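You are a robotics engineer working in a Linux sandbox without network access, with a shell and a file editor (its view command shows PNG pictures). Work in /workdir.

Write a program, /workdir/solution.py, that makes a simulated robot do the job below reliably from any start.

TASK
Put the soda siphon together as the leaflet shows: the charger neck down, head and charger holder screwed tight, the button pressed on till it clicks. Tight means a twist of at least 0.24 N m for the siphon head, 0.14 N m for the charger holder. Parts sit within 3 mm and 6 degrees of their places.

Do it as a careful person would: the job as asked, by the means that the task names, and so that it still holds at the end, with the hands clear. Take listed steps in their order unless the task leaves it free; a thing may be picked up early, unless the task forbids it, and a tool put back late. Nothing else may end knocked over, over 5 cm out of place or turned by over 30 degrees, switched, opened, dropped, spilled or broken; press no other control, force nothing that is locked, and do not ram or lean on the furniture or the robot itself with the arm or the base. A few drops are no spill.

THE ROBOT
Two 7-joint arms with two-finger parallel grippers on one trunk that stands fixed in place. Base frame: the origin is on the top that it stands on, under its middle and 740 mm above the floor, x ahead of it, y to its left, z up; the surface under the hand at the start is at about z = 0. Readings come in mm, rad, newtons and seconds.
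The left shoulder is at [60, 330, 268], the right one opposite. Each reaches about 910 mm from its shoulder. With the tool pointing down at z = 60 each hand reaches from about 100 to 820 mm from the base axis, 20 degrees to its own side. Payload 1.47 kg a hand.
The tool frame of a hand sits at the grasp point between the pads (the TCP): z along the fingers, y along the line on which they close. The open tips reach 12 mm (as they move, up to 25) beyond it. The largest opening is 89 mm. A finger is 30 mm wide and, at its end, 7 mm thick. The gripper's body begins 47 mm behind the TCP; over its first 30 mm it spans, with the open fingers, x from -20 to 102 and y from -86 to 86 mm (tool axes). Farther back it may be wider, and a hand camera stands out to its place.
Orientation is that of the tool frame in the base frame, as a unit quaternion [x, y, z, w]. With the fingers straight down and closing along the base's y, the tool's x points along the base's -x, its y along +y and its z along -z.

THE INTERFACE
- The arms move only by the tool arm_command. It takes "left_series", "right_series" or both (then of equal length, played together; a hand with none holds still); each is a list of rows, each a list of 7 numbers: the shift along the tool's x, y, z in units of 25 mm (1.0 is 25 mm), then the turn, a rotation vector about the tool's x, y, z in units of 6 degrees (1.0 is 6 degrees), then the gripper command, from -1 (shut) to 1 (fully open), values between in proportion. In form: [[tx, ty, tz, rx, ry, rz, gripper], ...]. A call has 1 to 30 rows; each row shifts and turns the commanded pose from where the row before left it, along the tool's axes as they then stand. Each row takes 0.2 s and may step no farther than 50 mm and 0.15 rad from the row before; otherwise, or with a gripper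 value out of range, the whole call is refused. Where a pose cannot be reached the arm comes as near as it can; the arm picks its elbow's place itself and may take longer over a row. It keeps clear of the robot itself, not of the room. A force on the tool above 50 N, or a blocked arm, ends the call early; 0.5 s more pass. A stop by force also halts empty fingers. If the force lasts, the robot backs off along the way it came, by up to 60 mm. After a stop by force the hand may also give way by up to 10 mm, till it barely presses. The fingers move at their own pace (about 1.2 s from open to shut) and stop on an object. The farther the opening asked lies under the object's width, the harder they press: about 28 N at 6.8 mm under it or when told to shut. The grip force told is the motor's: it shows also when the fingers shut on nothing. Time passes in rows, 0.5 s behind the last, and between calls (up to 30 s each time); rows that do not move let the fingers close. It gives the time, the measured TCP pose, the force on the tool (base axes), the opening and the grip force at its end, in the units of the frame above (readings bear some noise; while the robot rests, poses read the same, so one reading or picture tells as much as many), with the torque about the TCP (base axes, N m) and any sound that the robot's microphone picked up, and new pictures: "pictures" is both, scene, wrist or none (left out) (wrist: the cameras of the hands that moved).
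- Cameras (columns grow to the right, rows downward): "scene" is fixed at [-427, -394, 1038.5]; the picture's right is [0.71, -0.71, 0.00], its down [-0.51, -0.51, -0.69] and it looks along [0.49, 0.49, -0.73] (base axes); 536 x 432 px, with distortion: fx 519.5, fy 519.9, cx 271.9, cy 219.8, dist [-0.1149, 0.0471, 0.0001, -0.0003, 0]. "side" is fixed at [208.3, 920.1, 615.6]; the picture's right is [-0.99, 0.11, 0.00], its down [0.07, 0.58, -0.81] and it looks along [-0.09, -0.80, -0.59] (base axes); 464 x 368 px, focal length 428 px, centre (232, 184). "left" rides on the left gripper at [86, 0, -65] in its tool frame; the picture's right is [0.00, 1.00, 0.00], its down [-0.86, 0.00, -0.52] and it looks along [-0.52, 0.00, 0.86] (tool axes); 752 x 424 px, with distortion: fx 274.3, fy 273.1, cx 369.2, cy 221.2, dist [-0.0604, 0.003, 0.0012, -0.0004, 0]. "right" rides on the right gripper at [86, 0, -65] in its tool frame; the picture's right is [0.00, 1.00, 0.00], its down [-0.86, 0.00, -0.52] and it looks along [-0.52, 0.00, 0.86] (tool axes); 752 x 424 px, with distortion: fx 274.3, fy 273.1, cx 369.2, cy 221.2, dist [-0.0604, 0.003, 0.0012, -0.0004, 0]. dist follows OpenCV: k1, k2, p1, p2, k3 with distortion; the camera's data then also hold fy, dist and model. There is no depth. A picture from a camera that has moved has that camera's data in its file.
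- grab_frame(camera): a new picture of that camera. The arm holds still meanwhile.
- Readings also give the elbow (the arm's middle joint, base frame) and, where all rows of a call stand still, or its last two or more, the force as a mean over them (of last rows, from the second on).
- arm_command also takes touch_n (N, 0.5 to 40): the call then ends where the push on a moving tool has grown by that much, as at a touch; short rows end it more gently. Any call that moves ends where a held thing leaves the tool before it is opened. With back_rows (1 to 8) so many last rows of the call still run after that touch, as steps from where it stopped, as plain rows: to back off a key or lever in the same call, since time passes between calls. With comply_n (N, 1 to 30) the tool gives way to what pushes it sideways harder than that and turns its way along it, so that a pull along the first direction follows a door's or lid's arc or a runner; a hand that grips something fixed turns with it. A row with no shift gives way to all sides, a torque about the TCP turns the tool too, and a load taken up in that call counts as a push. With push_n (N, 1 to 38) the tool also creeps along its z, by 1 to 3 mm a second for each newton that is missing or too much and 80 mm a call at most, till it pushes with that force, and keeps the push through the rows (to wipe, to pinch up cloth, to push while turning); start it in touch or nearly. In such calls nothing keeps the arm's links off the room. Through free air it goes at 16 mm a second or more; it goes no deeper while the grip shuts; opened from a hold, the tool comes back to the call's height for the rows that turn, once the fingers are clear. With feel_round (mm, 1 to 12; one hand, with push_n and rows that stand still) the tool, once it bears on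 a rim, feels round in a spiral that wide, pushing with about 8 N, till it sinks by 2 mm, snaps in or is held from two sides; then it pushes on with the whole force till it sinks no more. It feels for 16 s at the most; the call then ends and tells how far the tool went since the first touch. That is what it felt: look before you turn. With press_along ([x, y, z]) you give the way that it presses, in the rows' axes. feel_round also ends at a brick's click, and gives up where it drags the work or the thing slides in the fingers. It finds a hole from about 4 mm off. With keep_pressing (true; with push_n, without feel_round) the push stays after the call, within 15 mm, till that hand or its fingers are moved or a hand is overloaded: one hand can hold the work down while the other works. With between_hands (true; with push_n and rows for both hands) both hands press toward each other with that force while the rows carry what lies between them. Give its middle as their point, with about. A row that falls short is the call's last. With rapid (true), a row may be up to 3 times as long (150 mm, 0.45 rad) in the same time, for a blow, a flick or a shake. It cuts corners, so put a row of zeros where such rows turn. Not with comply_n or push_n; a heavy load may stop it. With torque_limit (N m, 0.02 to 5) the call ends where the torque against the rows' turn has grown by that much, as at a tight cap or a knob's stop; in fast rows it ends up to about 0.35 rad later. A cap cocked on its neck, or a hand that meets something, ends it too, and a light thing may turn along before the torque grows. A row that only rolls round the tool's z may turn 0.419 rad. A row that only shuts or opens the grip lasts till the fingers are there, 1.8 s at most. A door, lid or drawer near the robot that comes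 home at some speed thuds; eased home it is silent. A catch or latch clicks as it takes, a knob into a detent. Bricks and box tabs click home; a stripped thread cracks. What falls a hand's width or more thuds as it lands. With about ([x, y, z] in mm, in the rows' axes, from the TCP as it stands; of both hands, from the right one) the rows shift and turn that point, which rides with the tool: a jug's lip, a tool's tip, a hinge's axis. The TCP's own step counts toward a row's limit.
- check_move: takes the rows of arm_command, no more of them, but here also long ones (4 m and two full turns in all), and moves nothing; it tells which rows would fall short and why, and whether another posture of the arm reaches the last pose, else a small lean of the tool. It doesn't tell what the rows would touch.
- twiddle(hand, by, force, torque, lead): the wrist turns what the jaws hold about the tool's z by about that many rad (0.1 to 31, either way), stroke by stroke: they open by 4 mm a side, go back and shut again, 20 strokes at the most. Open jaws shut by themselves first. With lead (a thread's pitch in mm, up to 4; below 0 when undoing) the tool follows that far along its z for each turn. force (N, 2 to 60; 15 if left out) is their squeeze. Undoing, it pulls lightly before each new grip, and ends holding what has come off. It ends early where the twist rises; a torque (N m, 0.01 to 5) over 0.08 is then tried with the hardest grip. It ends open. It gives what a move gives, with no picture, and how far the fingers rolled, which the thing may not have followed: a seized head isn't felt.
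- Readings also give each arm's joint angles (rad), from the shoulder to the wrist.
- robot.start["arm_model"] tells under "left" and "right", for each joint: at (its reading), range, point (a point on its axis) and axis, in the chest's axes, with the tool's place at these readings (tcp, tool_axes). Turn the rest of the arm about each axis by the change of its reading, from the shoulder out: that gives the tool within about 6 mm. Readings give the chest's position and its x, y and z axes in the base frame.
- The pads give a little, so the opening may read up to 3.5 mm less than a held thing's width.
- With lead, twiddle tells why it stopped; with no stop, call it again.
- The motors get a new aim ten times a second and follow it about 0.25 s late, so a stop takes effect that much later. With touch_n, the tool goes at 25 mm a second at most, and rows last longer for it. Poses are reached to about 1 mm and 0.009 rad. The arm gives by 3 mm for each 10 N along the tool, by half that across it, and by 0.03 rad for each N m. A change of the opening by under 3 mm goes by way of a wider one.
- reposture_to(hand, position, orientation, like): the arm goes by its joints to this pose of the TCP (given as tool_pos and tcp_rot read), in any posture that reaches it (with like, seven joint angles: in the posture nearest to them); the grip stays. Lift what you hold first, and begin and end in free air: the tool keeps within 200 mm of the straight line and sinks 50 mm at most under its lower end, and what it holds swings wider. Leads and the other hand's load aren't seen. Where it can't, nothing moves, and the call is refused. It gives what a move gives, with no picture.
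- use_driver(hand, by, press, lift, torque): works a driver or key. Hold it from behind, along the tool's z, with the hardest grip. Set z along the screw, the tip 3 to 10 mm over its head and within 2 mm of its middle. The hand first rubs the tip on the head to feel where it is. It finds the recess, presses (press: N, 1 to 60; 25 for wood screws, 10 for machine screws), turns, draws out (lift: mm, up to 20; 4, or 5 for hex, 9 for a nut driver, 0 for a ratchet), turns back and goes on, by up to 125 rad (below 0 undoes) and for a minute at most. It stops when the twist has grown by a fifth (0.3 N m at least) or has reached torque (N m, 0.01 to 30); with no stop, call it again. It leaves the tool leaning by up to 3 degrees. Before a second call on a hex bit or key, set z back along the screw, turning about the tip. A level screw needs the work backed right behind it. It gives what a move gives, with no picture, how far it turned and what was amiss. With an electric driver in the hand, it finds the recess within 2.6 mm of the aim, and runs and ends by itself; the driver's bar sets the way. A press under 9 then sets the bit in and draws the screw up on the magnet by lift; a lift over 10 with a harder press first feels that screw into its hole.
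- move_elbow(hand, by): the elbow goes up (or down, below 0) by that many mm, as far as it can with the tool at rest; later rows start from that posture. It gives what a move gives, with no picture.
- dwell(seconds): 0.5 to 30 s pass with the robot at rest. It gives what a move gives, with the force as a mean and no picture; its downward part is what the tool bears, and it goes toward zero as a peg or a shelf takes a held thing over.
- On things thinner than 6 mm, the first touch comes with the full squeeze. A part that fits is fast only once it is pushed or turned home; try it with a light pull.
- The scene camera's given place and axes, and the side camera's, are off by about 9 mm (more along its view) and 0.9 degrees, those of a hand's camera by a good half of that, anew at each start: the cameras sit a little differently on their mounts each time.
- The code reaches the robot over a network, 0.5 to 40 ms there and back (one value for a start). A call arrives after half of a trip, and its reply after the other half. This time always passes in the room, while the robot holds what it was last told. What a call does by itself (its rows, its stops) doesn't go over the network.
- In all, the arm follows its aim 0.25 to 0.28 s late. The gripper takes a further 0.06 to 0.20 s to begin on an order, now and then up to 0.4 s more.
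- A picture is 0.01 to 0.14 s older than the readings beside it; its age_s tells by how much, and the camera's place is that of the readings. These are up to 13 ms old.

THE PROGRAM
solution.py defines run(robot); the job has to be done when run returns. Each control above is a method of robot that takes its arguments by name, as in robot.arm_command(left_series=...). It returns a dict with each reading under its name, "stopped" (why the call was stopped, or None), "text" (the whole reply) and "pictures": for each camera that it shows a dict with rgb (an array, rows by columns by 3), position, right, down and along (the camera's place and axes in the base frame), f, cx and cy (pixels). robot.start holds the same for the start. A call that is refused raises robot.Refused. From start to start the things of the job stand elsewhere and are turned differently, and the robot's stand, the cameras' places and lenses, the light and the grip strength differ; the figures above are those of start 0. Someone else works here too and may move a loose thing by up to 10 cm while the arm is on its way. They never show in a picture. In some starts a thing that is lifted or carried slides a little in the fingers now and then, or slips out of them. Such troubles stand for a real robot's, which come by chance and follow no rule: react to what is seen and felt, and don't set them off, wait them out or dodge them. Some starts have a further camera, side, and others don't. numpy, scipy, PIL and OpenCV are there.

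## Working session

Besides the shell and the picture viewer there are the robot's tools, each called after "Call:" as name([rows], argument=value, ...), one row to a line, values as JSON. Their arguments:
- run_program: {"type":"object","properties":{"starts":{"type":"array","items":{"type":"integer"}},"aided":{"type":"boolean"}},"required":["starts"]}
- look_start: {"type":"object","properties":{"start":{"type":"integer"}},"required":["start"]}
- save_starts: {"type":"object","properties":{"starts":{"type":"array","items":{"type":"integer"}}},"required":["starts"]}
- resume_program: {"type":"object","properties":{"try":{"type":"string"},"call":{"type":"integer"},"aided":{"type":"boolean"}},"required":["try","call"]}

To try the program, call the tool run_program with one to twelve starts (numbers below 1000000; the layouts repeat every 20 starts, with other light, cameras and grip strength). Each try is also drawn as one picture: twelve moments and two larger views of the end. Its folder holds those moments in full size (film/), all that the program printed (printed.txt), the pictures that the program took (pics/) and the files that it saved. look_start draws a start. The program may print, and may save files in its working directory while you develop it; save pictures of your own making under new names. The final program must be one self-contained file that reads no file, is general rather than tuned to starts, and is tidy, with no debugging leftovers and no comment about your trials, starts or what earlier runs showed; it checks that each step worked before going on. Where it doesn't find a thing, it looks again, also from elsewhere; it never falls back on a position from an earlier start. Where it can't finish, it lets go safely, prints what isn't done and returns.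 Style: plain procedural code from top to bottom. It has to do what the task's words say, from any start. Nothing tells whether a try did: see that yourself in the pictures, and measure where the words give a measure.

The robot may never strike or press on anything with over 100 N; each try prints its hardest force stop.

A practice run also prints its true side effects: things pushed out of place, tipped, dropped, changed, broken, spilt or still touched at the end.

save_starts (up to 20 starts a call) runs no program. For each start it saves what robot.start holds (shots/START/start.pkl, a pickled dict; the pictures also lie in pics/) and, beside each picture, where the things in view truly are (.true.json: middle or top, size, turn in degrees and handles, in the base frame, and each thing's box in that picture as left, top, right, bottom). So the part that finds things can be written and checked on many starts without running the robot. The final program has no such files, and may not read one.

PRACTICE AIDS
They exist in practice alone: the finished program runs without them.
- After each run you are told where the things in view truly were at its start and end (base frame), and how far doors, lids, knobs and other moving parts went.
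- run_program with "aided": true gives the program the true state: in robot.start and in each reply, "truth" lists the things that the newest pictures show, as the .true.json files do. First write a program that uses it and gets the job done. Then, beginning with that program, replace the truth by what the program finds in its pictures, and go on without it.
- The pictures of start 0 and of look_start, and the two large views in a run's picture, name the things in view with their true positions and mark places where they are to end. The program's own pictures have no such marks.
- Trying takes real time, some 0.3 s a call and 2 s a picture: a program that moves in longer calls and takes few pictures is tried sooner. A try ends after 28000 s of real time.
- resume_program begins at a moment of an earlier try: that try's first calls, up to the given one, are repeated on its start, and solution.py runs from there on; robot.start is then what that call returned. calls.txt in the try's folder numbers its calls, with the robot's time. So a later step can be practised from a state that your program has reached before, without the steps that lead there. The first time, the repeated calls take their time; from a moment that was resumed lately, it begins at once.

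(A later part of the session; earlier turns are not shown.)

```bash
cd /workdir; cat dev/p2_camera.py dev/p3_table.py dev/p4_shapes.py dev/p5_fit.py
```

```text
# ---------------------------------------------------------------- cameras

def make_view(name, picture):
    """A picture with its camera's data. The true place of a camera is its told one times its mount."""
    told = (np.array(picture['position'], float),
            Rotation.from_matrix(np.array([picture['right'], picture['down'], picture['along']]).T).as_matrix())
    lens = np.array([[picture['f'], 0, picture['cx']], [0, picture.get('fy', picture['f']), picture['cy']], [0, 0, 1]])
    view = {'name': name, 'rgb': np.asarray(picture['rgb'], np.uint8), 'told': told, 'lens': lens,
            'dist': np.array(picture.get('dist', np.zeros(5)), float), 'size': np.shape(picture['rgb'])[:2],
            'joints': {hand: joints_of(hand) for hand in HANDS}, 'openings': {hand: opening_of(hand) for hand in HANDS}}
    if name in HANDS:
        view['tool'], view['held'] = tool_of(name), state['load'][name]
        state.setdefault(name + ' view', view)
    return view


def planned_view(hand, joints, tool):
    """What the hand's camera would be from another posture."""
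    known = state[hand + ' view']
    view = {key: known[key] for key in ('name', 'lens', 'dist', 'size')}
    view.update(tool=tool, told=compose(tool, compose(invert(known['tool']), known['told'])),
                joints={hand: joints, other_hand(hand): joints_of(other_hand(hand))},
                openings={hand: opening_of(hand) for hand in HANDS})
    return view


def take_view(name):
    reply = state['robot'].grab_frame(camera=name)
    view = make_view(name, reply['pictures'][name])
    keep_view(view, reply)  #DEV
    return view


def camera_of(view):
    mount = state['mount'].get(view['name'])
    return view['told'] if mount is None else compose(view['told'], mount)


def project(view, points):
    """Pixels of points, and which of them lie in the picture."""
    place, rot = camera_of(view)
    local = (points - place) @ rot
    depth = np.maximum(local[..., 2], 1e-3)
    x, y = np.clip(local[..., 0] / depth, -3, 3), np.clip(local[..., 1] / depth, -3, 3)
    k1, k2, p1, p2, k3 = view['dist']
    r2 = x * x + y * y
    swell = 1 + r2 * (k1 + r2 * (k2 + r2 * k3))
    lens = view['lens']
    u = lens[0, 0] * (x * swell + 2 * p1 * x * y + p2 * (r2 + 2 * x * x)) + lens[0, 2]
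    v = lens[1, 1] * (y * swell + p1 * (r2 + 2 * y * y) + 2 * p2 * x * y) + lens[1, 2]
    rows, columns = view['size']
    inside = (local[..., 2] > 5) & (r2 < 3.5) & (u > 1) & (u < columns - 2) & (v > 1) & (v < rows - 2)
    return np.stack([u, v], -1), inside


def lens_rays(view, pixels):
    """Directions of pixels in the camera's own axes."""
    flat = cv2.undistortPointsIter(np.array(pixels, float).reshape(-1, 1, 2), view['lens'], view['dist'], None, None,
                                   (cv2.TERM_CRITERIA_COUNT, 20, 0)).reshape(-1, 2)
    return unit(np.column_stack([flat, np.ones(len(flat))]))


def on_level(view, pixels, height):
    """Where the pixels' rays meet a level plane."""
    place, rot = camera_of(view)
    rays = lens_rays(view, pixels) @ rot.T
    return place + rays * ((height - place[2]) / np.minimum(rays[:, 2], -1e-3))[:, None]


def sample(image, pixels):
    """Values of an image between its pixels."""
    flat = pixels.reshape(-1, 2).astype(np.float32)
    grid = np.pad(flat, ((0, -len(flat) % 1024), (0, 0))).reshape(-1, 1024, 2)
    values = cv2.remap(image, grid, None, cv2.INTER_LINEAR, borderMode=cv2.BORDER_REPLICATE)
    return values.reshape(-1, *image.shape[2:])[:len(flat)].reshape(*pixels.shape[:-1], *image.shape[2:])


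def robot_depth(view, rays, fingers=True):
    """How far rays from a camera go till they meet the robot, with or without the fingers of the camera's own hand."""
    if 'balls' not in view:
        view['balls'] = [FIXED_BALLS]
        for hand in HANDS:
            centres, radii = robot_balls(hand, view['joints'][hand][None], hand_balls(view['openings'][hand]))
            view['balls'].append(np.column_stack([centres[0], radii])[:16 if hand == view['name'] else None])
    balls = np.vstack(view['balls'])
    if fingers and view['name'] in HANDS:
        own = hand_balls(view['openings'][view['name']])[8:]
        own = own[own[:, 2] > -65] + [0, 0, 0, 2.0 if view['name'] in state['mount'] else 6.0]
        balls = np.vstack([balls, np.column_stack([view['tool'][0] + own[:, :3] @ view['tool'][1].T, own[:, 3]])])
    offsets = (balls[:, :3] - camera_of(view)[0]).astype(np.float32)
    grazing = np.sqrt(np.maximum((offsets ** 2).sum(1) - balls[:, 3] ** 2, 1)).astype(np.float32)
    along = rays.astype(np.float32) @ offsets.T
    return np.where(along > grazing, along, np.float32(1e4)).min(-1)


def depth_map(view, solids=()):
    """How far each pixel sees before the robot, or one of these solids, is in the way."""
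    rows, columns = view['size']
    place, rot = camera_of(view)
    grid = np.mgrid[1:rows:4, 1:columns:4][::-1].transpose(1, 2, 0)
    rays = lens_rays(view, grid.reshape(-1, 2)) @ rot.T
    depth = np.min([robot_depth(view, rays)] + [cast_on(solid, place, rays)[0] for solid in solids], 0)
    return cv2.resize(depth.reshape(grid.shape[:2]).astype(np.float32), (columns, rows), interpolation=cv2.INTER_NEAREST)


# ---------------------------------------------------------------- finding how the hand cameras really sit

def features_of(view):
    if 'features' not in view:
        grey = cv2.cvtColor(view['rgb'], cv2.COLOR_RGB2GRAY)
        finder = cv2.SIFT_create(1500, contrastThreshold=0.02, enable_precise_upscale=True)
        spots, marks = finder.detectAndCompute(grey, (depth_map(view) > 2000).astype(np.uint8))
        if len(spots) < 2:
            view['features'] = np.zeros((0, 3)), None
        else:
            view['features'] = lens_rays(view, [spot.pt for spot in spots]), np.sqrt(marks / marks.sum(1, keepdims=True))
    return view['features']


def matched_rays(views):
    """Pairs of rays to the same spot: for each, the indices of both views and both rays."""
    pairs = []
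    for i, first in enumerate(views):
        for j, second in enumerate(views[:i]):
            (rays_a, marks_a), (rays_b, marks_b) = features_of(first), features_of(second)
            if marks_a is None or marks_b is None or np.linalg.norm(first['told'][0] - second['told'][0]) < 40:
                continue
            unlike = np.sqrt(np.maximum(2 - 2 * marks_a @ marks_b.T, 0))
            best, ranked = unlike.argmin(1), np.partition(unlike, 1, axis=1)
            good = (ranked[:, 0] < 0.8 * ranked[:, 1]) & (unlike.argmin(0)[best] == np.arange(len(best)))
            pairs += [[i, j, *rays_a[k], *rays_b[best[k]]] for k in np.flatnonzero(good)]
    return np.array(pairs).reshape(-1, 8)


def meet_rays(views, pairs):
    """Where paired rays come nearest, by how many pixels they miss, and whether they cross well."""
    cameras = [camera_of(view) for view in views]
    places, rots = np.array([c[0] for c in cameras]), np.array([c[1] for c in cameras])
    i, j = pairs[:, 0].astype(int), pairs[:, 1].astype(int)
    a, b = np.einsum('nij,nj->ni', rots[i], pairs[:, 2:5]), np.einsum('nij,nj->ni', rots[j], pairs[:, 5:8])
    base, normal = places[j] - places[i], np.cross(a, b)
    sine = np.linalg.norm(normal, axis=1) + 1e-9
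    far_a = (np.cross(base, b) * normal).sum(1) / sine ** 2
    far_b = (np.cross(base, a) * normal).sum(1) / sine ** 2
    miss = 274 * (base * normal).sum(1) / sine / np.hypot(far_a, far_b)
    sound = (np.minimum(far_a, far_b) > 60) & (np.maximum(far_a, far_b) < 2000) & (sine > 0.06)
    return (places[i] + a * far_a[:, None] + places[j] + b * far_b[:, None]) / 2, miss, sound


def calibrate(views):
    """Fit both hand cameras' mounts so that rays to the same spots meet. Returns those spots."""
    pairs = matched_rays(views)
    doubt = np.tile([6.0] * 3 + [0.012] * 3, 2)

    def misses(values, chosen):
        for hand, six in zip(HANDS, (values * doubt).reshape(2, 6)):
            state['mount'][hand] = six[:3], turn_by(six[3:])
        return np.concatenate([meet_rays(views, chosen)[1], 0.3 * values])

    values = np.zeros(12)
    for gate, scale in ((20, 4.0), (6, 1.0), (2, 0.4), (1.2, 0.3)):
        misses(values, pairs)
        _, miss, sound = meet_rays(views, pairs)
        chosen = pairs[sound & (np.abs(miss) < gate)]
        fit = least_squares(misses, values, args=(chosen,), loss='cauchy', f_scale=scale)
        values = fit.x
    misses(values, chosen)
    spread = 0.35 * np.sqrt(np.diag(np.linalg.inv(fit.jac.T @ fit.jac))) * doubt
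    state['mount doubt'] = dict(zip(HANDS, spread.reshape(2, 6)[:, :3].max(1)))
    log('calibration', len(pairs), len(chosen), 'median miss', np.median(np.abs(fit.fun)), values * doubt * np.tile([1] * 3 + [57.3] * 3, 2), spread * np.tile([1] * 3 + [57.3] * 3, 2))  #DEV
    return meet_rays(views, chosen)[0]


# ---------------------------------------------------------------- the table and the wall behind it

def table_edgels(view):
    """Bits of edge where the table's yellow ends: their places on its level, outward directions and weights."""
    logs = cv2.GaussianBlur(np.log(view['rgb'].astype(np.float32) + 12), (0, 0), 1.5)
    yellow = logs @ np.array([0.5, 0.5, -1.0], np.float32)
    slope = np.stack([cv2.Scharr(yellow, -1, 1, 0), cv2.Scharr(yellow, -1, 0, 1)], -1) / 32
    ridge = cv2.Canny(*[(slope[..., i] * 20000).astype(np.int16) for i in (0, 1)], 100, 200, L2gradient=True) > 0
    pixels = np.argwhere(ridge & (depth_map(view) > 3000))[:, ::-1].astype(float)
    strength = np.linalg.norm(sample(slope, pixels), axis=1)
    inward = unit(sample(cv2.GaussianBlur(slope, (0, 0), 1.5), pixels))
    inside = sample(logs, pixels + 4 * inward)
    red, yellow = inside[:, 0] - inside[:, 1], inside[:, 1] - inside[:, 2]
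    like = (inside.mean(1) > 4.2) & (red > -0.07) & (red < 0.22) & (yellow > 0.08) & (yellow < 0.55)
    places = on_level(view, pixels, 0.0)
    along = on_level(view, pixels + inward @ [[0, -1], [1, 0]], 0.0) - places
    weights = like * np.minimum(strength / 0.02, 1) * np.minimum(np.linalg.norm(along, axis=1), 5)
    keep = (weights > 0) & (np.linalg.norm(places, axis=1) < 1350)
    return np.column_stack([places[:, :2], np.arctan2(along[:, 1], along[:, 0]) + math.pi / 2, weights])[keep]


def find_table(views):
    """Fit the table's rectangle to its edges in the pictures; the wall runs along the far edge."""
    edgels = np.vstack([table_edgels(view) for view in views])
    spots = np.column_stack([edgels[:, :2], 100 * np.cos(edgels[:, 2]), 100 * np.sin(edgels[:, 2])])
    crowds = np.array([edgels[near, 3].sum() for near in cKDTree(spots).query_ball_point(spots, 30)])
    edgels[:, 3] /= np.maximum(crowds / 40, 1)
    state['edgels'] = edgels  #DEV
    bins = np.arange(-1400.0, 1401, 5)
    best = -np.inf
    for yaw in np.radians(np.arange(-65, 65.1, 0.5)):
        score, centre = 0.0, np.zeros(3)
        for angle, size in zip((yaw, yaw + math.pi / 2), TABLE_SIZE):
            agree = np.cos(edgels[:, 2] - angle)
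            out = edgels[:, :2] @ heading(angle)[:2] - np.sign(agree) * size / 2
            votes = np.histogram(out, bins, weights=edgels[:, 3] * np.exp((np.abs(agree) - 1) / 0.01))[0]
            votes = ndimage.gaussian_filter1d(votes, 2.0) - ndimage.gaussian_filter1d(votes, 12.0)
            for stands_on_it in (shoulder('left'), shoulder('right'), 480 * heading(yaw)):
                votes[np.abs(bins[1:] - stands_on_it @ heading(angle)) > size / 2 - 20] = -np.inf
            score, centre = score + votes.max(), centre + heading(angle) * (bins[votes.argmax()] + 2.5)
        if score > best:
            best, state['table'] = score, (centre, turn_by(UP * yaw))
    state['table score'] = best  #DEV


# ---------------------------------------------------------------- what the things look like

PAINTS = {'table': (185, 175, 135), 'red': (200, 60, 45), 'dark red': (95, 28, 18), 'yellow': (225, 185, 45),
          'gold': (150, 105, 25), 'teal': (35, 110, 95), 'dark teal': (8, 35, 32), 'black': (40, 40, 42),
          'wood': (180, 120, 65), 'white': (225, 225, 222), 'cream': (190, 185, 165), 'grey': (175, 175, 175),
          'hole': (85, 82, 75), 'chrome': (140, 138, 125)}
PAINT_NAMES = list(PAINTS)


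def turned(*outline, foot=(0, 0, 0), axis=UP):
    """A turned solid. Its outline lists radius, height and the paint up to the next corner."""
    corners = np.array([corner[:2] for corner in outline], float)
    for i in range(1, len(corners)):
        if abs(corners[i, 1] - corners[i - 1, 1]) < 0.02:
            corners[i, 1] += 0.03
    axes = Rotation.align_vectors([axis], [UP])[0].as_matrix()
    return {'pose': (np.array(foot, float), axes), 'corners': corners,
            'paints': np.array([PAINT_NAMES.index(corner[2]) for corner in outline[:-1]])}


def rod(start, end, radius, paint):
    way = np.subtract(end, start, dtype=float)
    length = np.linalg.norm(way)
    return turned((0, 0, paint), (radius, 0, paint), (radius, length, paint), (0, length), foot=start, axis=way / length)


def block(middle, size, paint, axes=np.eye(3)):
    return {'pose': (np.array(middle, float), axes), 'half': np.array(size) / 2, 'paint': PAINT_NAMES.index(paint)}


LEAFLET_SLOPE = math.atan2(LEAFLET_SIZE[2], LEAFLET_SIZE[1])
SHAPES = {
    'bottle': [turned((0, 0, 'black'), (29, 0, 'black'), (30.3, 2, 'black'), (30.3, 9, 'teal'), (30, 100, 'teal'),
                      (29.5, 105, 'teal'), (28, 111, 'teal'), (25, 116, 'teal'), (20, 122, 'teal'), (17, 126, 'teal'),
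                      (17.3, 136, 'teal'), (16.2, 140, 'teal'), (13, 140, 'dark teal'), (13, 20, 'dark teal'), (0, 20))],
    'level tube': [turned((8.3, 0, 'cream'), (11, 0, 'cream'), (12, 2, 'cream'), (12, 32, 'cream'), (16.5, 32, 'cream'),
                          (16.5, 41, 'white'), (8.3, 41, 'hole'), (8.3, 0))],
    'riser tube': [turned((0, 0, 'grey'), (4, 0, 'grey'), (4, 120, 'grey'), (12.7, 120, 'grey'), (12.7, 123, 'grey'),
                          (6, 123, 'grey'), (6, 134, 'grey'), (5, 136, 'grey'), (2, 136, 'hole'), (2, 100, 'hole'), (0, 100))],
    'gasket': [turned((7, 0, 'red'), (16, 0, 'red'), (16, 8, 'red'), (7, 8, 'dark red'), (7, 0))],
    'head': [turned((0, 22, 'black'), (18, 22, 'black'), (18, 0, 'black'), (25.5, 0, 'black'), (25.5, 39, 'black'),
                    (23.8, 45, 'black'), (22.5, 46, 'black'), (13, 46, 'chrome'), (13, 63, 'chrome'), (12, 70, 'chrome'),
                    (10.5, 70, 'hole'), (10.5, 46, 'hole'), (0, 46)),
             rod((42, 0, 24), (42, 0, 46), 11.5, 'black'), rod((20, 0, 33), (42, 0, 33), 9, 'black'),
             rod((42, 0, 46), (42, 0, 55), 4, 'chrome'),
             rod((50, 0, 33), (70, 0, 31), 4, 'chrome'), rod((69, 0, 32), (79, 0, 14), 4, 'chrome')],
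    'button': [turned((0, 9, 'yellow'), (4.5, 9, 'yellow'), (4.5, 0, 'yellow'), (9.4, 0, 'yellow'), (9.4, 13, 'yellow'),
                      (8, 15, 'yellow'), (0, 15))],
    'charger': [turned((0, 0, 'gold'), (4, 0, 'gold'), (4, 7, 'gold'), (5.2, 9.5, 'gold'), (8.8, 16, 'gold'), (8.8, 56, 'gold'),
                       (7.6, 60, 'gold'), (4.5, 63.3, 'gold'), (0, 64.3))],
    'holder': [turned((0, 66, 'hole'), (13.5, 66, 'hole'), (13.5, 0, 'chrome'), (18, 0, 'chrome'), (18.2, 35, 'black'),
                      (18.2, 60, 'chrome'), (18, 65, 'chrome'), (16.5, 70, 'chrome'), (14, 72, 'chrome'), (0, 72))],
    'rack': [block((0, 0, 20), RACK_SIZE, 'wood'), rod((0, 0, 40), (0, 0, 75), 7.5, 'chrome')],
    'leaflet': [block((0, 0, LEAFLET_SIZE[2] / 2), (LEAFLET_SIZE[0], math.hypot(*LEAFLET_SIZE[1:]), 2), 'white',
                      turn_by([LEAFLET_SLOPE, 0, 0]))],
}
HEIGHT = {name: max(foot[2] + height for foot, height, _ in bulk) for name, bulk in BULK.items()} | {'leaflet': LEAFLET_SIZE[2]}
SPAN = {name: height / 2 + 15 for name, height in HEIGHT.items()} | {'bottle': 190, 'head': 85, 'rack': 120, 'leaflet': 270}


def solids_of(name, pose):
    return [dict(solid, pose=compose(place, solid['pose'])) for piece, place in pieces_of(name, pose) for solid in SHAPES[piece]]


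def hand_solids(view, but):
    """The fingers of a camera's own hand, and what they hold unless it is the thing named."""
    width = view['openings'][view['name']]
    pads = [block((0, side * (width / 2 + 6), tip_reach(width) - 28), (30, 12, 56), 'black') for side in (-1, 1)]
    held = solids_of(*view['held']) if view['held'] and view['held'][0] != but else []
    return [dict(solid, pose=compose(view['tool'], solid['pose'])) for solid in pads + held]


def cast_on(solid, origin, rays):
    """How far rays go till they meet a solid, and the paint and the normal there."""
    place, rot = solid['pose']
    start, ways = (origin - place) @ rot, rays @ rot
    if 'half' in solid:
        ways = np.where(np.abs(ways) < 1e-9, 1e-9, ways)
        enter, leave = [(side * np.sign(ways) * solid['half'] - start) / ways for side in (-1, 1)]
        far = np.where((enter.max(1) < leave.min(1)) & (enter.max(1) > 0), enter.max(1), np.inf)
        return far, np.full(len(rays), solid['paint']), -np.sign(ways) * np.eye(3)[enter.argmax(1)] @ rot.T
    (radii, heights), (widening, rise) = solid['corners'][:-1].T, np.diff(solid['corners'], axis=0).T
    at_start, growth = radii + (start[2] - heights) * widening / rise, ways[:, 2:] * widening / rise
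    a = (ways[:, :2] ** 2).sum(1, keepdims=True) - growth ** 2
    b = (ways[:, :2] @ start[:2])[:, None] - at_start * growth
    square = b * b - a * (start[:2] @ start[:2] - at_start ** 2)
    fars = (-b - np.sign(rise) * np.sqrt(np.maximum(square, 0))) / np.where(a == 0, 1e-12, a)
    share = (start[2] + fars * ways[:, 2:] - heights) / rise
    fars[(square < 0) | (share < 0) | (share > 1) | (fars < 0)] = np.inf
    piece, far = fars.argmin(1), fars.min(1)
    outward = unit((start + np.minimum(far, 1e4)[:, None] * ways) * [1, 1, 0] + 1e-9)
    return far, solid['paints'][piece], unit(outward * rise[piece, None] - UP * widening[piece, None]) @ rot.T


def cast(solids, origin, rays):
    """What rays meet first: one of the solids, or the table."""
    hits = [(-origin[2] / np.minimum(rays[:, 2], -1e-3), np.zeros(len(rays), int), np.tile(UP, (len(rays), 1)))]
    hits += [cast_on(solid, origin, rays) for solid in solids]
    first = np.argmin([hit[0] for hit in hits], 0), np.arange(len(rays))
    return [np.array(values)[first] for values in zip(*hits)]


def edges_of(solid, origin, spacing):
    """Spots where a solid may show an edge to a camera, and the edge's direction at each."""
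    place, rot = solid['pose']
    spots, directions, lines = [], [], []
    if 'half' in solid:
        for along, a, b in np.ndindex(3, 2, 2):
            lines.append([np.roll([end, 2 * a - 1, 2 * b - 1], along) * solid['half'] for end in (-1, 1)])
    else:
        eye, corners = (origin - place) @ rot, solid['corners']
        for radius, height in corners[corners[:, 0] > 0]:
            count = max(int(2 * math.pi * radius / spacing), 6)
            angles = (np.arange(count) + 0.5) * 2 * math.pi / count + math.atan2(eye[1], eye[0])
            ring = np.column_stack([np.cos(angles), np.sin(angles), np.zeros(count)])
            spots.append(radius * ring + UP * height)
            directions.append(np.cross(UP, ring))
        for (r0, z0), (r1, z1) in zip(corners, corners[1:]):
            cosine = (r0 + (eye[2] - z0) * (r1 - r0) / (z1 - z0)) / (math.hypot(*eye[:2]) + 1e-9)
            for side in (-1, 1) if z1 > z0 and abs(cosine) < 1 else ():
                out = heading(math.atan2(eye[1], eye[0]) + side * math.acos(cosine))
                lines.append([r0 * out + UP * z0, r1 * out + UP * z1])
    for start, end in lines:
        count = round(np.linalg.norm(np.cross(end - start, unit(start - (origin - place) @ rot))) / spacing)
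        spots.append(start + np.outer((np.arange(count) + 0.5) / max(count, 1), end - start))
        directions.append(np.tile(unit(end - start), (count, 1)))
    return np.vstack(spots) @ rot.T + place, np.vstack(directions) @ rot.T


# ---------------------------------------------------------------- fitting a thing's outline to pictures

# from logarithms of red, green and blue to lightness, redness and yellowness
TINTS = np.array([[0.2, 0.2, 0.2], [1.0, -1.0, 0.0], [0.4, 0.4, -0.8]], np.float32)
DARK = 25.0
PAINT_TINTS = np.log(np.array(list(PAINTS.values())) + DARK) @ TINTS.T


def tints_of(view, blur):
    return cv2.transform(np.log(cv2.GaussianBlur(view['rgb'].astype(np.float32), (0, 0), blur) + DARK), TINTS)


def slopes_of(view, blur):
    """How the tints change along a picture's rows and columns, strong and weak edges made more alike."""
    if blur not in view:
        tints = tints_of(view, blur)
        slopes = [cv2.Scharr(tints, -1, 1, 0) / 32, cv2.Scharr(tints, -1, 0, 1) / 32]
        energy = cv2.GaussianBlur((slopes[0] ** 2 + slopes[1] ** 2).sum(-1), (0, 0), 1.5 + 1.5 * blur)
        view[blur] = [slope / np.sqrt(2.5 * energy + (0.02 / (1 + blur)) ** 2)[..., None] for slope in slopes]
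    return view[blur]


def middle_of(name, pose):
    return pose[0] + pose[1][:, 2] * HEIGHT[name] / 2


def outline(view, name, pose, around):
    """The edges that a thing at a pose would show in a view, among other things; None if hardly any."""
    origin, middle = camera_of(view)[0], middle_of(name, pose)
    pixel = np.linalg.norm(middle - origin) / view['lens'][0, 0]
    own = solids_of(name, pose)
    spacing = max(2.5 * pixel, HEIGHT[name] / 50, 0.02 * max(solid.get('half', [0])[0] for solid in own))
    spots, directions = map(np.vstack, zip(*[edges_of(solid, origin, spacing) for solid in own]))
    inside = project(view, spots)[1]
    if inside.sum() < 12:
        return None
    spots, directions = spots[inside], directions[inside]
    solids = own + (hand_solids(view, name) if view['name'] in HANDS else [])
    for other, other_pose in around.items():
        off_sight = np.linalg.norm(np.cross(middle_of(other, other_pose) - origin, unit(middle - origin)))
        if other != name and off_sight < SPAN[name] + SPAN[other]:
            solids += solids_of(other, other_pose)
    far = np.linalg.norm(spots - origin, axis=1)
    rays = (spots - origin) / far[:, None]
    across = np.cross(rays, directions)
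    weights = np.linalg.norm(across, axis=1)
    across = unit(across + 1e-9)
    both = unit(np.vstack([rays + side * across / view['lens'][0, 0] for side in (-1, 1)]))
    fars, paints, normals = [values.reshape(2, len(spots), *values.shape[1:]) for values in cast(solids, origin, both)]
    shown = (fars.max(0) > far - 1 - 2 * pixel) & (np.abs(fars.min(0) - far) * weights < 8 + 4 * pixel)
    shown &= (paints[0] != paints[1]) | (np.linalg.norm(normals[0] - normals[1], axis=1) > 0.8)
    shown &= robot_depth(view, rays, fingers=False) > far
    if shown.sum() < 8:
        return None
    spots, directions, across, paints = spots[shown], directions[shown], across[shown], paints[:, shown]
    pixels = project(view, spots)[0]
    normal = unit(project(view, spots + 0.1 * directions)[0] - pixels + 1e-9) @ [[0, 1], [-1, 0]]
    normal *= np.sign(((project(view, spots + across)[0] - pixels) * normal).sum(1, keepdims=True))
    change = PAINT_TINTS[paints[1]] - PAINT_TINTS[paints[0]]
    mirror = (paints == PAINT_NAMES.index('chrome')).any(0) & (paints != PAINT_NAMES.index('black')).all(0)
    sure = np.minimum(np.linalg.norm(change, axis=1) / 0.3, 1) * np.where(mirror, 0.2, 0.75)
    weights = weights[shown] * (0.3 + sure) * np.minimum(spacing / (2.5 * pixel), 1.5)
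    return {'view': view, 'spots': spots, 'pixels': pixels, 'normal': normal.astype(np.float32), 'weights': weights,
            'change': (unit(change + 1e-9) * sure[:, None]).astype(np.float32), 'unsure': (1 - sure).astype(np.float32)}


def edge_match(edges, pixels, blur):
    """How well the picture shows each edge at these pixels: up to about 1."""
    by_column, by_row = [sample(slope, pixels) for slope in slopes_of(edges['view'], blur)]
    u, v = edges['normal'][:, :1], edges['normal'][:, 1:]
    across, along = u * by_column + v * by_row, u * by_row - v * by_column
    clean = np.sqrt(np.einsum('...i,...i', across, across)) - np.sqrt(np.einsum('...i,...i', along, along))
    return np.einsum('...i,...i', across, edges['change']) + edges['unsure'] * clean


def moved(name, pose, step):
    """A pose after a shift and a turn about the thing's middle."""
    middle, turn = middle_of(name, pose), turn_by(step[3:])
    return middle + step[:3] + turn @ (pose[0] - middle), turn @ pose[1]


def fit_pose(name, views, guess, doubts, around=None, blurs=(2.0, 0.7, 0.7)):
    """Fit a thing's outline to the views. Each row of doubts is a shift and turn by which the guess may be off.

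    Returns the pose, and how well the edges match there (0 to about 0.8)."""
    around = world if around is None else around
    doubts = np.array(doubts, float)
    best, spread = np.zeros(len(doubts)), np.eye(len(doubts))
    for stage, blur in enumerate(blurs):
        pose, start = moved(name, guess, best @ doubts), best
        outlines = [edges for edges in (outline(view, name, pose, around) for view in views) if edges]
        if not outlines:
            return guess, 0.0
        for edges in outlines:
            shifts = doubts[:, None, :3] + np.cross(doubts[:, None, 3:], edges['spots'] - middle_of(name, pose))
            edges['drift'] = (project(edges['view'], edges['spots'] + 0.05 * shifts)[0] - edges['pixels']) / 0.05
        drift = np.hstack([edges['drift'].reshape(len(doubts), -1) for edges in outlines])
        if stage:
            spread = np.linalg.inv(np.eye(len(doubts)) + drift @ drift.T / drift.shape[1] / blurs[stage - 1] ** 2)
        for round_ in range(len(doubts) + 1):
            count = 100 * len(doubts) if stage == round_ == 0 else 25 * len(doubts)
            tries = np.vstack([best, state['dice'].multivariate_normal(best, spread, count)])
            scores = sum(edge_match(edges, edges['pixels'] + np.tensordot(tries - start, edges['drift'], 1), blur) @ edges['weights']
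                         for edges in outlines)
            order = np.argsort(0.5 * (tries ** 2).sum(1) - scores / 5)
            elite = tries[order[:3 * len(doubts)]]
            best, match = elite[0], scores[order[0]]
            spread = 0.1 * spread + 1.2 * (elite - best).T @ (elite - best) / len(elite)
    return moved(name, guess, best @ doubts), match / (5 + sum(edges['weights'].sum() for edges in outlines))


def level_doubts(shift, turn=0.0):
    """The doubts of a thing that stands on a level."""
    return [[shift, 0, 0, 0, 0, 0], [0, shift, 0, 0, 0, 0]] + ([[0, 0, 0, 0, 0, turn]] if turn else [])
```

```bash
cd /workdir; cat dev/p6_find.py dev/p7_survey.py dev/p8_plan.py
```

```text
# ---------------------------------------------------------------- finding the things on the table

# lightness, redness and yellowness that a paint shows against the table
SEEN_TINTS = {'teal': (-0.45, -0.58, -0.22), 'white': (0.09, -0.03, -0.11), 'grey': (-0.03, -0.04, -0.12),
              'red': (-0.3, 0.68, 0.33), 'black': (-0.66, -0.03, -0.1), 'yellow': (-0.13, 0.11, 0.58),
              'gold': (-0.38, 0.2, 0.55), 'wood': (-0.14, 0.18, 0.22)}

# height, radius and paint of the rings by which a standing thing shows
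MARKS = {'rack': [(40, 0, 'wood')], 'bottle': [(40, 0, 'teal'), (100, 20, 'teal')], 'head': [(12, 0, 'black'), (40, 19, 'black')],
         'gasket': [(7, 11, 'red')], 'charger': [(25, 0, 'gold'), (50, 0, 'gold')], 'button': [(12, 4, 'yellow')],
         'holder': [(25, 0, 'black'), (70, 8, 'grey')], 'level tube': [(40, 12, 'white')]}
CELL = 4.0
SHOWS = 0.36   # an outline that matches better than this is the thing's


def table_cells(step, margin):
    """A grid of spots on the table."""
    centre, axes = state['table']
    x, y = [np.arange(margin - size / 2, size / 2 - margin, step) for size in TABLE_SIZE]
    return np.stack([*np.meshgrid(x, y, indexing='ij'), np.zeros((len(x), len(y)))], -1) @ axes.T + centre


def prepare(view):
    """Give a view its tints against the table's, and the depths at which the robot or the leaflet hides things."""
    if 'tints' not in view:
        view['depth'] = depth_map(view, solids_of('leaflet', world['leaflet']) if 'leaflet' in world else ())
        tints = tints_of(view, 0.8)
        weights, pixels = sight_in(view, table_cells(12, 15))
        view['tints'] = tints - np.median(sample(tints, pixels[weights > 0]) if weights.any() else tints[0], 0)
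    return view


def sight_in(view, points):
    """How well a prepared view shows each point, from 0 to 1, and at which pixel."""
    pixels, inside = project(view, points)
    far = np.linalg.norm(points - camera_of(view)[0], axis=-1)
    return (inside & (far < sample(view['depth'], pixels)) & (far < 900)) * np.minimum((450 / far) ** 2, 1), pixels


def paint_maps(views, cells, marks):
    """For each height and paint: how much the views agree that this paint is at this height over each cell."""
    sums = {mark: 0.0 for mark in marks}
    seen = {height: 0.2 for height, _ in marks}
    for view in map(prepare, views):
        for height in seen:
            weights, pixels = sight_in(view, cells + UP * height)
            seen[height] = seen[height] + weights
            tints = sample(view['tints'], pixels)
            for paint in [paint for at, paint in marks if at == height]:
                wanted = np.array(SEEN_TINTS[paint], np.float32)
                off = (tints - wanted) / (np.array([0.17, 0.04, 0.02], np.float32) + np.abs(wanted) * [0.1, 0.3, 0.3])
                sums[height, paint] = sums[height, paint] + weights * np.exp(-0.5 * np.einsum('...i,...i', off, off))
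    return {mark: (total / seen[mark[0]]).astype(np.float32) for mark, total in sums.items()}


def likely_spots(maps, cells, marks, free, count):
    """The free cells where the marks show best."""
    likeness = 1.0
    for height, radius, paint in marks:
        ring = np.exp(-(np.hypot(*np.mgrid[-7:8, -7:8]) - radius / CELL) ** 2).astype(np.float32)
        likeness = likeness * (cv2.filter2D(maps[height, paint], -1, ring / ring.sum()).clip(0) + 0.02) ** (1 / len(marks))
    likeness = (likeness - cv2.GaussianBlur(likeness, (0, 0), 40 / CELL)) * free
    peaks = (likeness == ndimage.maximum_filter(likeness, 9)) & (likeness > 0.04)
    return cells[peaks][np.argsort(-likeness[peaks])[:count]]


def nearest_views(views, point, count):
    seeing = [view for view in views if sight_in(prepare(view), point[None])[0][0] > 0]
    return sorted(seeing, key=lambda view: np.linalg.norm(camera_of(view)[0] - point))[:count]


def match_at(name, views, pose, blur=1.4):
    """How well a thing's outline at a pose matches the views."""
    outlines = [edges for edges in (outline(view, name, pose, world) for view in views) if edges]
    total = sum(edge_match(edges, edges['pixels'], blur) @ edges['weights'] for edges in outlines)
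    return total / (5 + sum(edges['weights'].sum() for edges in outlines))


def has_spout(name):
    return name == 'head' or (name == 'bottle' and 'head' in stack)


def fit_standing(name, views, foot, doubt):
    """Fit an upright thing near a spot; for the head, find which way the spout points too."""
    views = nearest_views(views, foot + UP * HEIGHT[name] * 0.6, 5)
    pose, match = fit_pose(name, views, standing(*foot), level_doubts(doubt))
    if has_spout(name) and match > 0.15:
        pose = max((standing(*pose[0], yaw) for yaw in np.arange(20) * math.pi / 10), key=lambda p: match_at(name, views[:3], p, 2.0))
        pose, match = fit_pose(name, views, pose, level_doubts(1.5, 0.15))
    return pose, match


def find_leaflet(views, spots):
    """The leaflet is the sloping sheet on which most of the spots lie that were matched between pictures."""
    spots = spots[on_table(spots, -20) & (spots[:, 2] > 12) & (spots[:, 2] < LEAFLET_SIZE[2])]
    best, most = None, 25
    for yaw in np.radians(np.arange(0, 360, 1.0)):
        local = spots @ turn_by(UP * yaw)
        feet = local[:, 1] - local[:, 2] / math.tan(LEAFLET_SLOPE)
        counts, bins = np.histogram(feet, np.arange(-1500, 1500, 4))
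        near = np.abs(feet - bins[np.convolve(counts, [1, 1], 'same').argmax()]) < 6
        if near.sum() > most:
            middle = np.percentile(local[near, 0], [2, 98]).mean(), np.median(feet[near]) + LEAFLET_SIZE[1] / 2, 0
            best, most = standing(*turn_by(UP * yaw) @ middle, yaw), near.sum()
    if best is None:
        return None
    doubts = [[*(25 * best[1][:, 0]), 0, 0, 0], [*(3 * best[1][:, 1]), 0, 0, 0], [0, 0, 0, 0, 0, 0.01]]
    pose, match = fit_pose('leaflet', views, best, doubts)
    log('leaflet', most, pose[0] - best[0], match)  #DEV
    return pose


def find_rack(views, cells, wood):
    """The rack is the largest patch of wood colour."""
    patches, count = ndimage.label(cv2.GaussianBlur(wood, (0, 0), 2.0) > max(0.4 * wood.max(), 0.1))
    if not count:
        return None
    spots = cells[patches == 1 + np.bincount(patches.ravel())[1:].argmax()]
    lengthwise = np.linalg.svd(spots - spots.mean(0), full_matrices=False)[2][0]
    guess = standing(*spots.mean(0), math.atan2(lengthwise[1], lengthwise[0]))
    doubts = [[*(12 * lengthwise), 0, 0, 0], [*(5 * np.cross(UP, lengthwise)), 0, 0, 0], [0, 0, 0, 0, 0, 0.05]]
    pose, match = fit_pose('rack', nearest_views(views, guess[0] + UP * 40, 5), guess, doubts)
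    log('rack', len(spots), pose[0] - guess[0], match)  #DEV
    return pose if match > 0.25 else None


def find_standing(names, views, near=None):
    """Look for things that stand on the table or in the rack, anywhere or near a spot, and note those that show."""
    cells = table_cells(CELL, 5)
    if near is not None:
        close = np.argwhere(np.linalg.norm(cells - near * [1, 1, 0], axis=-1) < 150)
        if not len(close):
            return
        cells = cells[close[:, 0].min():close[:, 0].max() + 1, close[:, 1].min():close[:, 1].max() + 1]
    maps = paint_maps(views, cells, {(height, paint) for name in names for height, _, paint in MARKS.get(name, ())})
    if 'rack' in names and (pose := find_rack(views, cells, maps[40, 'wood'])):
        world['rack'] = pose
    for name in [name for name in (*list(MARKS)[1:], 'riser tube') if name in names]:
        if name in MARKS:
            feet = likely_spots(maps, cells, MARKS[name], room_distance(cells + UP * 20) > 2, 8)
        else:
            feet = [world['rack'][0] + UP * 6] if 'rack' in world else []
        best = SHOWS
        for foot in feet:
            pose, match = fit_standing(name, views, foot, 4.0)
            state.setdefault('cands', []).append((name, 0, match, pose, foot))  #DEV
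            if match > best:
                best, found = match, pose
            if best > 0.5:
                break
        if best > SHOWS:
            world[name] = found
            log_found(name, best)  #DEV


# ---------------------------------------------------------------- looking round

def sight_of(view, points):
    """How well a view shows each point, from 0 to 1."""
    way = points - camera_of(view)[0]
    far = np.linalg.norm(way, axis=1)
    seen = project(view, points)[1] & (robot_depth(view, way / far[:, None]) > far)
    return seen * np.minimum((480 / far) ** 2, 1)


def high_postures(hand, count):
    """Postures, by chance, from which the hand looks down on the table from over all things on it."""
    joints = state['dice'].uniform([-2.0, -0.9, 0, 1.2, -0.45, -0.45, -2.8], [2.5, 0.2, 0, 2.5, 0.45, 0.45, 2.8], (30 * count, 7))
    joints[:, 5] += math.pi - joints[:, 3] - joints[:, 1]
    places, rots = tool_poses(hand, joints)
    chosen = np.flatnonzero((places[:, 2] > 340) & (places[:, 2] < 420) & (rots[:, 2, :] @ [-0.52, 0, 0.86] < -0.72))[:3 * count]
    chosen = chosen[clearance(hand, joints[chosen], WIDEST) > 26][:count]
    return [(joints[i], (places[i], rots[i])) for i in chosen]


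def survey(count, near=None):
    """Take so many pictures with the free hands that the table, or its part near a spot, is seen well in several."""
    points = table_cells(35, 20).reshape(-1, 3) + UP * 20
    if near is None:
        points = points[wall_distance(points) > 200]
    else:
        points = points[np.argsort(np.linalg.norm(points - near, axis=1))[:50]]
    points = points[room_distance(points) > 15]
    free = [hand for hand in HANDS if state['load'][hand] is None]
    for hand in HANDS:
        park(hand)
    options = [(hand, joints, sight_of(planned_view(hand, joints, tool), points))
               for hand in free for joints, tool in high_postures(hand, 120)]
    wanted, chosen = np.ones(len(points)), []
    for _ in range(min(count, len(options))):
        spent = [hand for hand in HANDS if sum(other == hand for other, _ in chosen) >= 0.6 * count + 0.5]
        gains = [(0.2 if hand in spent else 1.0) * (wanted @ sight) for hand, _, sight in options]
        hand, joints, sight = options.pop(int(np.argmax(gains)))
        wanted *= 1 - 0.55 * sight
        chosen.append((hand, joints))
    views = []
    for hand in free:
        for joints in sorted((joints for other, joints in chosen if other == hand), key=lambda joints: joints[0]):
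            if travel(hand, joints):
                views.append(take_view(hand))
        park(hand)
    return views


def take_stock(start_views):
    """Find the table, how the hand cameras sit, and the things. Till then the arms stay over all of them."""
    find_table(start_views)
    state['keep above'] = LEAFLET_SIZE[2] + 10
    views = [view for view in start_views if view['name'] in HANDS]
    for count in (12, 8, 8):
        views += survey(count)
        spots = calibrate(views[-20:])
        if 'leaflet' not in world and (pose := find_leaflet(views, spots)):
            world['leaflet'] = pose
        if 'leaflet' in world:
            find_standing([name for name in (*MARKS, 'riser tube') if name not in world], views)
        if len(world) == len(SHAPES):
            state['keep above'] = 0.0
            return
    raise Trouble('not found: ' + ', '.join(name for name in SHAPES if name not in world))


def search(name):
    """Look for a thing that has gone: round where it was last, then all over the table."""
    for count, near in ((4, state['last seen'][name]), (12, None)):
        find_standing([name] + ['rack'] * (name == 'riser tube'), survey(count, near), near)
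        if name in world:
            return
    raise Trouble(f'the {name} was not found')


def look_at(hand, name):
    """Take a close picture of a thing and note where it stands. Returns the picture and how far that is from where it stood."""
    view, before = take_view(hand), world[name]
    pose, match = fit_pose(name, [view], before, level_doubts(4.0, 0.12 * has_spout(name)))
    log_fit('look', name, pose, match)  #DEV
    if match > SHOWS + 0.08:
        world[name] = pose
    else:
        state['last seen'][name] = world.pop(name)[0]
        find_standing([name] + ['rack'] * (name == 'riser tube'), [view], before[0])
    if name not in world or np.linalg.norm(world[name][0] - before[0]) > 8:
        raise Trouble(f'the {name} is not where it was')
    return view, world[name][0] - before[0]


def measure_load(view):
    """Find how the held part sits between the fingers: it may have slid along the pads, or swung on them."""
    hand, (name, grip), (place, rot) = view['name'], view['held'], view['tool']
    pose = compose(view['tool'], grip)
    swing = 0.04 * rot[:, 1]
    doubts = [[*(2.0 * rot[:, 0]), 0, 0, 0], [*(2.0 * rot[:, 2]), 0, 0, 0], [*(0.5 * rot[:, 1]), 0, 0, 0],
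              [*np.cross(swing, middle_of(name, pose) - place - 18 * rot[:, 2]), *swing]]
    pose, match = fit_pose(name, [view], pose, doubts + [[0, 0, 0, *(0.05 * pose[1][:, 2])]] * has_spout(name))
    log_load(name, compose(view['tool'], grip), pose, match, rot)  #DEV
    if match > SHOWS:
        state['load'][hand] = name, compose(invert(view['tool']), pose)


def measure_seated(view, name):
    """Find how a part sits on the bottle. Returns whether it shows there."""
    place = stack.pop(name)
    doubts = level_doubts(1.0) + [[0, 0, 3.0, 0, 0, 0]]
    pose, match = fit_pose(name, [view], compose(world['bottle'], place), doubts)
    log_fit('seated', name, pose, match)  #DEV
    stack[name] = place
    return compose(invert(world['bottle']), pose)[0] if match > SHOWS else None


# ---------------------------------------------------------------- the parts' measures, and plans for handling them

ORDER = ('level tube', 'riser tube', 'gasket', 'head', 'button', 'charger', 'holder')

# height of the finger tips over a part's foot, its width there, and the fingers' opening round it
GRASP = {'bottle': (124, 35, 58), 'level tube': (32, 32, 52), 'riser tube': (124, 12, 38), 'gasket': (1, 31, 50),
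         'head': (50, 26, 44), 'button': (3, 19, 38), 'charger': (35, 18, 38), 'holder': (38, 36, 54)}

# in the bottle's frame: where a part's foot comes to rest, its height at the first touch, and how much higher it may be let go
SEAT = {'level tube': ((0, 0, 108), 140, 4), 'riser tube': ((0, 0, 29), 149, 4), 'gasket': ((0, 0, 152), 165, 3),
        'head': ((0, 0, 137.2), 165, 4), 'button': ((42, 0, 174), 183, 2), 'charger': ((0, 0, 174), 198, 6),
        'holder': ((0, 0, 186), 238, 14)}

# height of a screwed part's foot when tight, and of the finger tips over it; the twist that it is given
THREAD = {'head': (128, 52, 0.36), 'holder': (174, 42, 0.24)}
PITCH = 3.0
SPOUT_ROOM = 1.1   # the angle that the spout keeps from the hand that holds the bottle

YAWS = np.arange(18) * math.pi / 9
GOOD = 20.0        # the rating of a way that needs no better one


def yaw_of(rot):
    return math.atan2(rot[1, 0], rot[0, 0])


def gripping(name, yaw, lean):
    """The tool on a part, in the part's frame. A leaning hand takes it near the pads' lower corner."""
    height, width, _ = GRASP[name]
    rot, aside = tool_down(yaw, lean), np.clip(25 * lean, -10, 10)
    return UP * (height + (15 - abs(aside)) * abs(math.sin(lean))) - rot @ [aside, 0, tip_reach(width)], rot


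def lifts_clear(name, offsets):
    """Whether a part touches nothing when it is taken from its place by way of these offsets."""
    balls = load_balls(name, world[name])
    along = np.vstack([np.linspace(a, b, 5) for a, b in zip(offsets, offsets[1:])])
    gaps = (room_distance(balls[:, :3] + along[:, None], (name, 'rack') if name == 'riser tube' else (name,)) - balls[:, 3]).min(1)
    return gaps.min() > min(gaps[-1] - 1, 3)


def grasp_paths(name, lean):
    """Paths from hovering to gripping: from above, or sidelong to a part that stands under something."""
    tools = [compose(world[name], gripping(name, yaw, lean)) for yaw in YAWS]
    above = np.outer((95, 40, 0) if name == 'riser tube' else (70, 30, 0), UP)
    if lifts_clear(name, above):
        return [[shifted(tool, by) for by in above] for tool in tools]
    backs = [np.copysign(1, lean) * unit(tool[1][:, 0] * [1, 1, 0]) for tool in tools]
    sidelong = [[80 * back + 45 * UP, 50 * back + 5 * UP, 4 * UP, 0 * UP] for back in backs]
    return [[shifted(tool, by) for by in offsets] for tool, offsets in zip(tools, sidelong) if lifts_clear(name, offsets)]


def seat_of(name, site=None):
    """Where a part's foot is to rest, on the bottle or at a site on the table, and the height from which on it may touch."""
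    if site is not None:
        return site, 4.0
    return compose(world['bottle'], standing(*SEAT[name][0]))[0], SEAT[name][1]


def plan_placing(name, hand, grip, site=None, waits=(0.0, 0.5, 1.0)):
    """The way of a held part to its seat: by a spot from which the camera sees both, then straight down."""
    foot, touch = seat_of(name, site)
    paths = []
    for yaw in YAWS:
        seated = compose(standing(*foot, yaw), invert(grip))
        over = shifted(seated, UP * (touch + 25 - foot[2]))
        paths.append([shifted(over, -45 * unit(over[1][:, 0] * [1, 1, 0])), over, seated])
    for wait in waits:
        way = best_way(hand, paths, GRASP[name][2], ('bottle',) * (site is None), waiting_posture(other_hand(hand), wait), (name, grip))
        if way:
            return way
    return None


def plan_grasp(name, site=None, waits=(0.0, 0.5, 1.0)):
    """The way to take a part, with the hand as upright as may be, such that it can be put on its seat too."""
    best = None
    for wait in waits:
        for leans in ((0.0,), (0.25, -0.25), (0.5, -0.5), (0.8, -0.8), (1.05, -1.05)):
            for lean in leans:
                paths = grasp_paths(name, lean)
                for hand in HANDS:
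                    way = best_way(hand, paths, GRASP[name][2], (name,), waiting_posture(other_hand(hand), wait))
                    if way and (best is None or way['rating'] - 12 * abs(lean) > best['rating']):
                        pose = world.pop(name)
                        onward = plan_placing(name, hand, compose(invert(way['path'][-1]), pose), site, waits[:1])
                        world[name] = pose
                        if onward:
                            way['rating'] = min(way['rating'], onward['rating'] + 5) - 12 * abs(lean)
                            best = best_of([best, way])
            if best and best['rating'] > GOOD - 12 * abs(leans[0]) - 4:
                return best
        if best and best['rating'] > 6:
            break
    return best


def turning_pose(name, yaw, foot_height):
    """The tool straight on a part that is being screwed on."""
    return world['bottle'][0] + UP * (foot_height + THREAD[name][1] + tip_reach(GRASP[name][1])), tool_down(yaw)


def plan_turning(name, hands=HANDS):
    """The way to screw a part on from above, in strokes as long as there is room for."""
    ways = []
    for stroke in (5.4, 3.6, 1.8):
        paths = [[turning_pose(name, yaw, stack[name][0][2] + 50)]
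                 + [turning_pose(name, yaw - angle, THREAD[name][0] + 4) for angle in np.arange(0, stroke + 0.1, 0.9)] for yaw in YAWS]
        for hand in hands:
            way = best_way(hand, paths, GRASP[name][2], ('bottle',), waiting_posture(other_hand(hand), 0.0))
            ways.append(way and dict(way, stroke=stroke, rating=way['rating'] - 2 * (5.4 - stroke)))
        if (best := best_of(ways)) and best['rating'] > GOOD - 5:
            break
    return best


def plan_hold(hand, beside, spout=None):
    """The way for a hand to hold the bottle from the side, away from the spout if its direction is given."""
    paths = []
    for yaw in np.arange(24) * math.pi / 12:
        if spout is None or math.cos(spout - 0.35 - (yaw + math.pi)) < math.cos(SPOUT_ROOM + 0.35):
            paths += [[(world['bottle'][0] + UP * (92 + up) - (8 + back) * heading(yaw), tool_down(yaw, math.pi / 2 - 0.4))
                       for back, up in ((90, 40), (45, 8), (0, 0))]]
    parts = dict(stack)
    stack.clear()
    way = best_way(hand, paths, WIDEST, ('bottle',), beside)
    stack.update(parts)
    return way and dict(way, beside=None)


def plan_screwing(name):
    """The way to screw a part on with that hand which best leaves the other one room to hold the bottle."""
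    ways = []
    for hand in HANDS:
        way = plan_turning(name, [hand])
        if way:
            hold = plan_hold(other_hand(hand), way['postures'][1])
            ways.append(dict(way, hold=hold, rating=min(way['rating'], hold['rating'] + 5) if hold else way['rating'] - 30))
    return best_of(ways)


def site_rating(site, to_beat):
    """Go through the job in thought with the bottle at a site; returns the rating of its hardest step."""
    things, rating = dict(world), np.inf
    world['bottle'] = standing(*site)
    for name in ORDER:
        ways = [plan_grasp(name, waits=(0.0,))]
        del world[name]
        stack[name] = standing(*SEAT[name][0])
        ways += [plan_screwing(name)] if name in THREAD else []
        rating = min(rating, *[way['rating'] if way else -50.0 for way in ways])
        state.setdefault('site log', []).append((name, [way and (way['hand'], round(way['rating'])) for way in ways]))  #DEV
        if rating <= to_beat:
            break
    stack.clear()
    world.update(things)
    return rating
```

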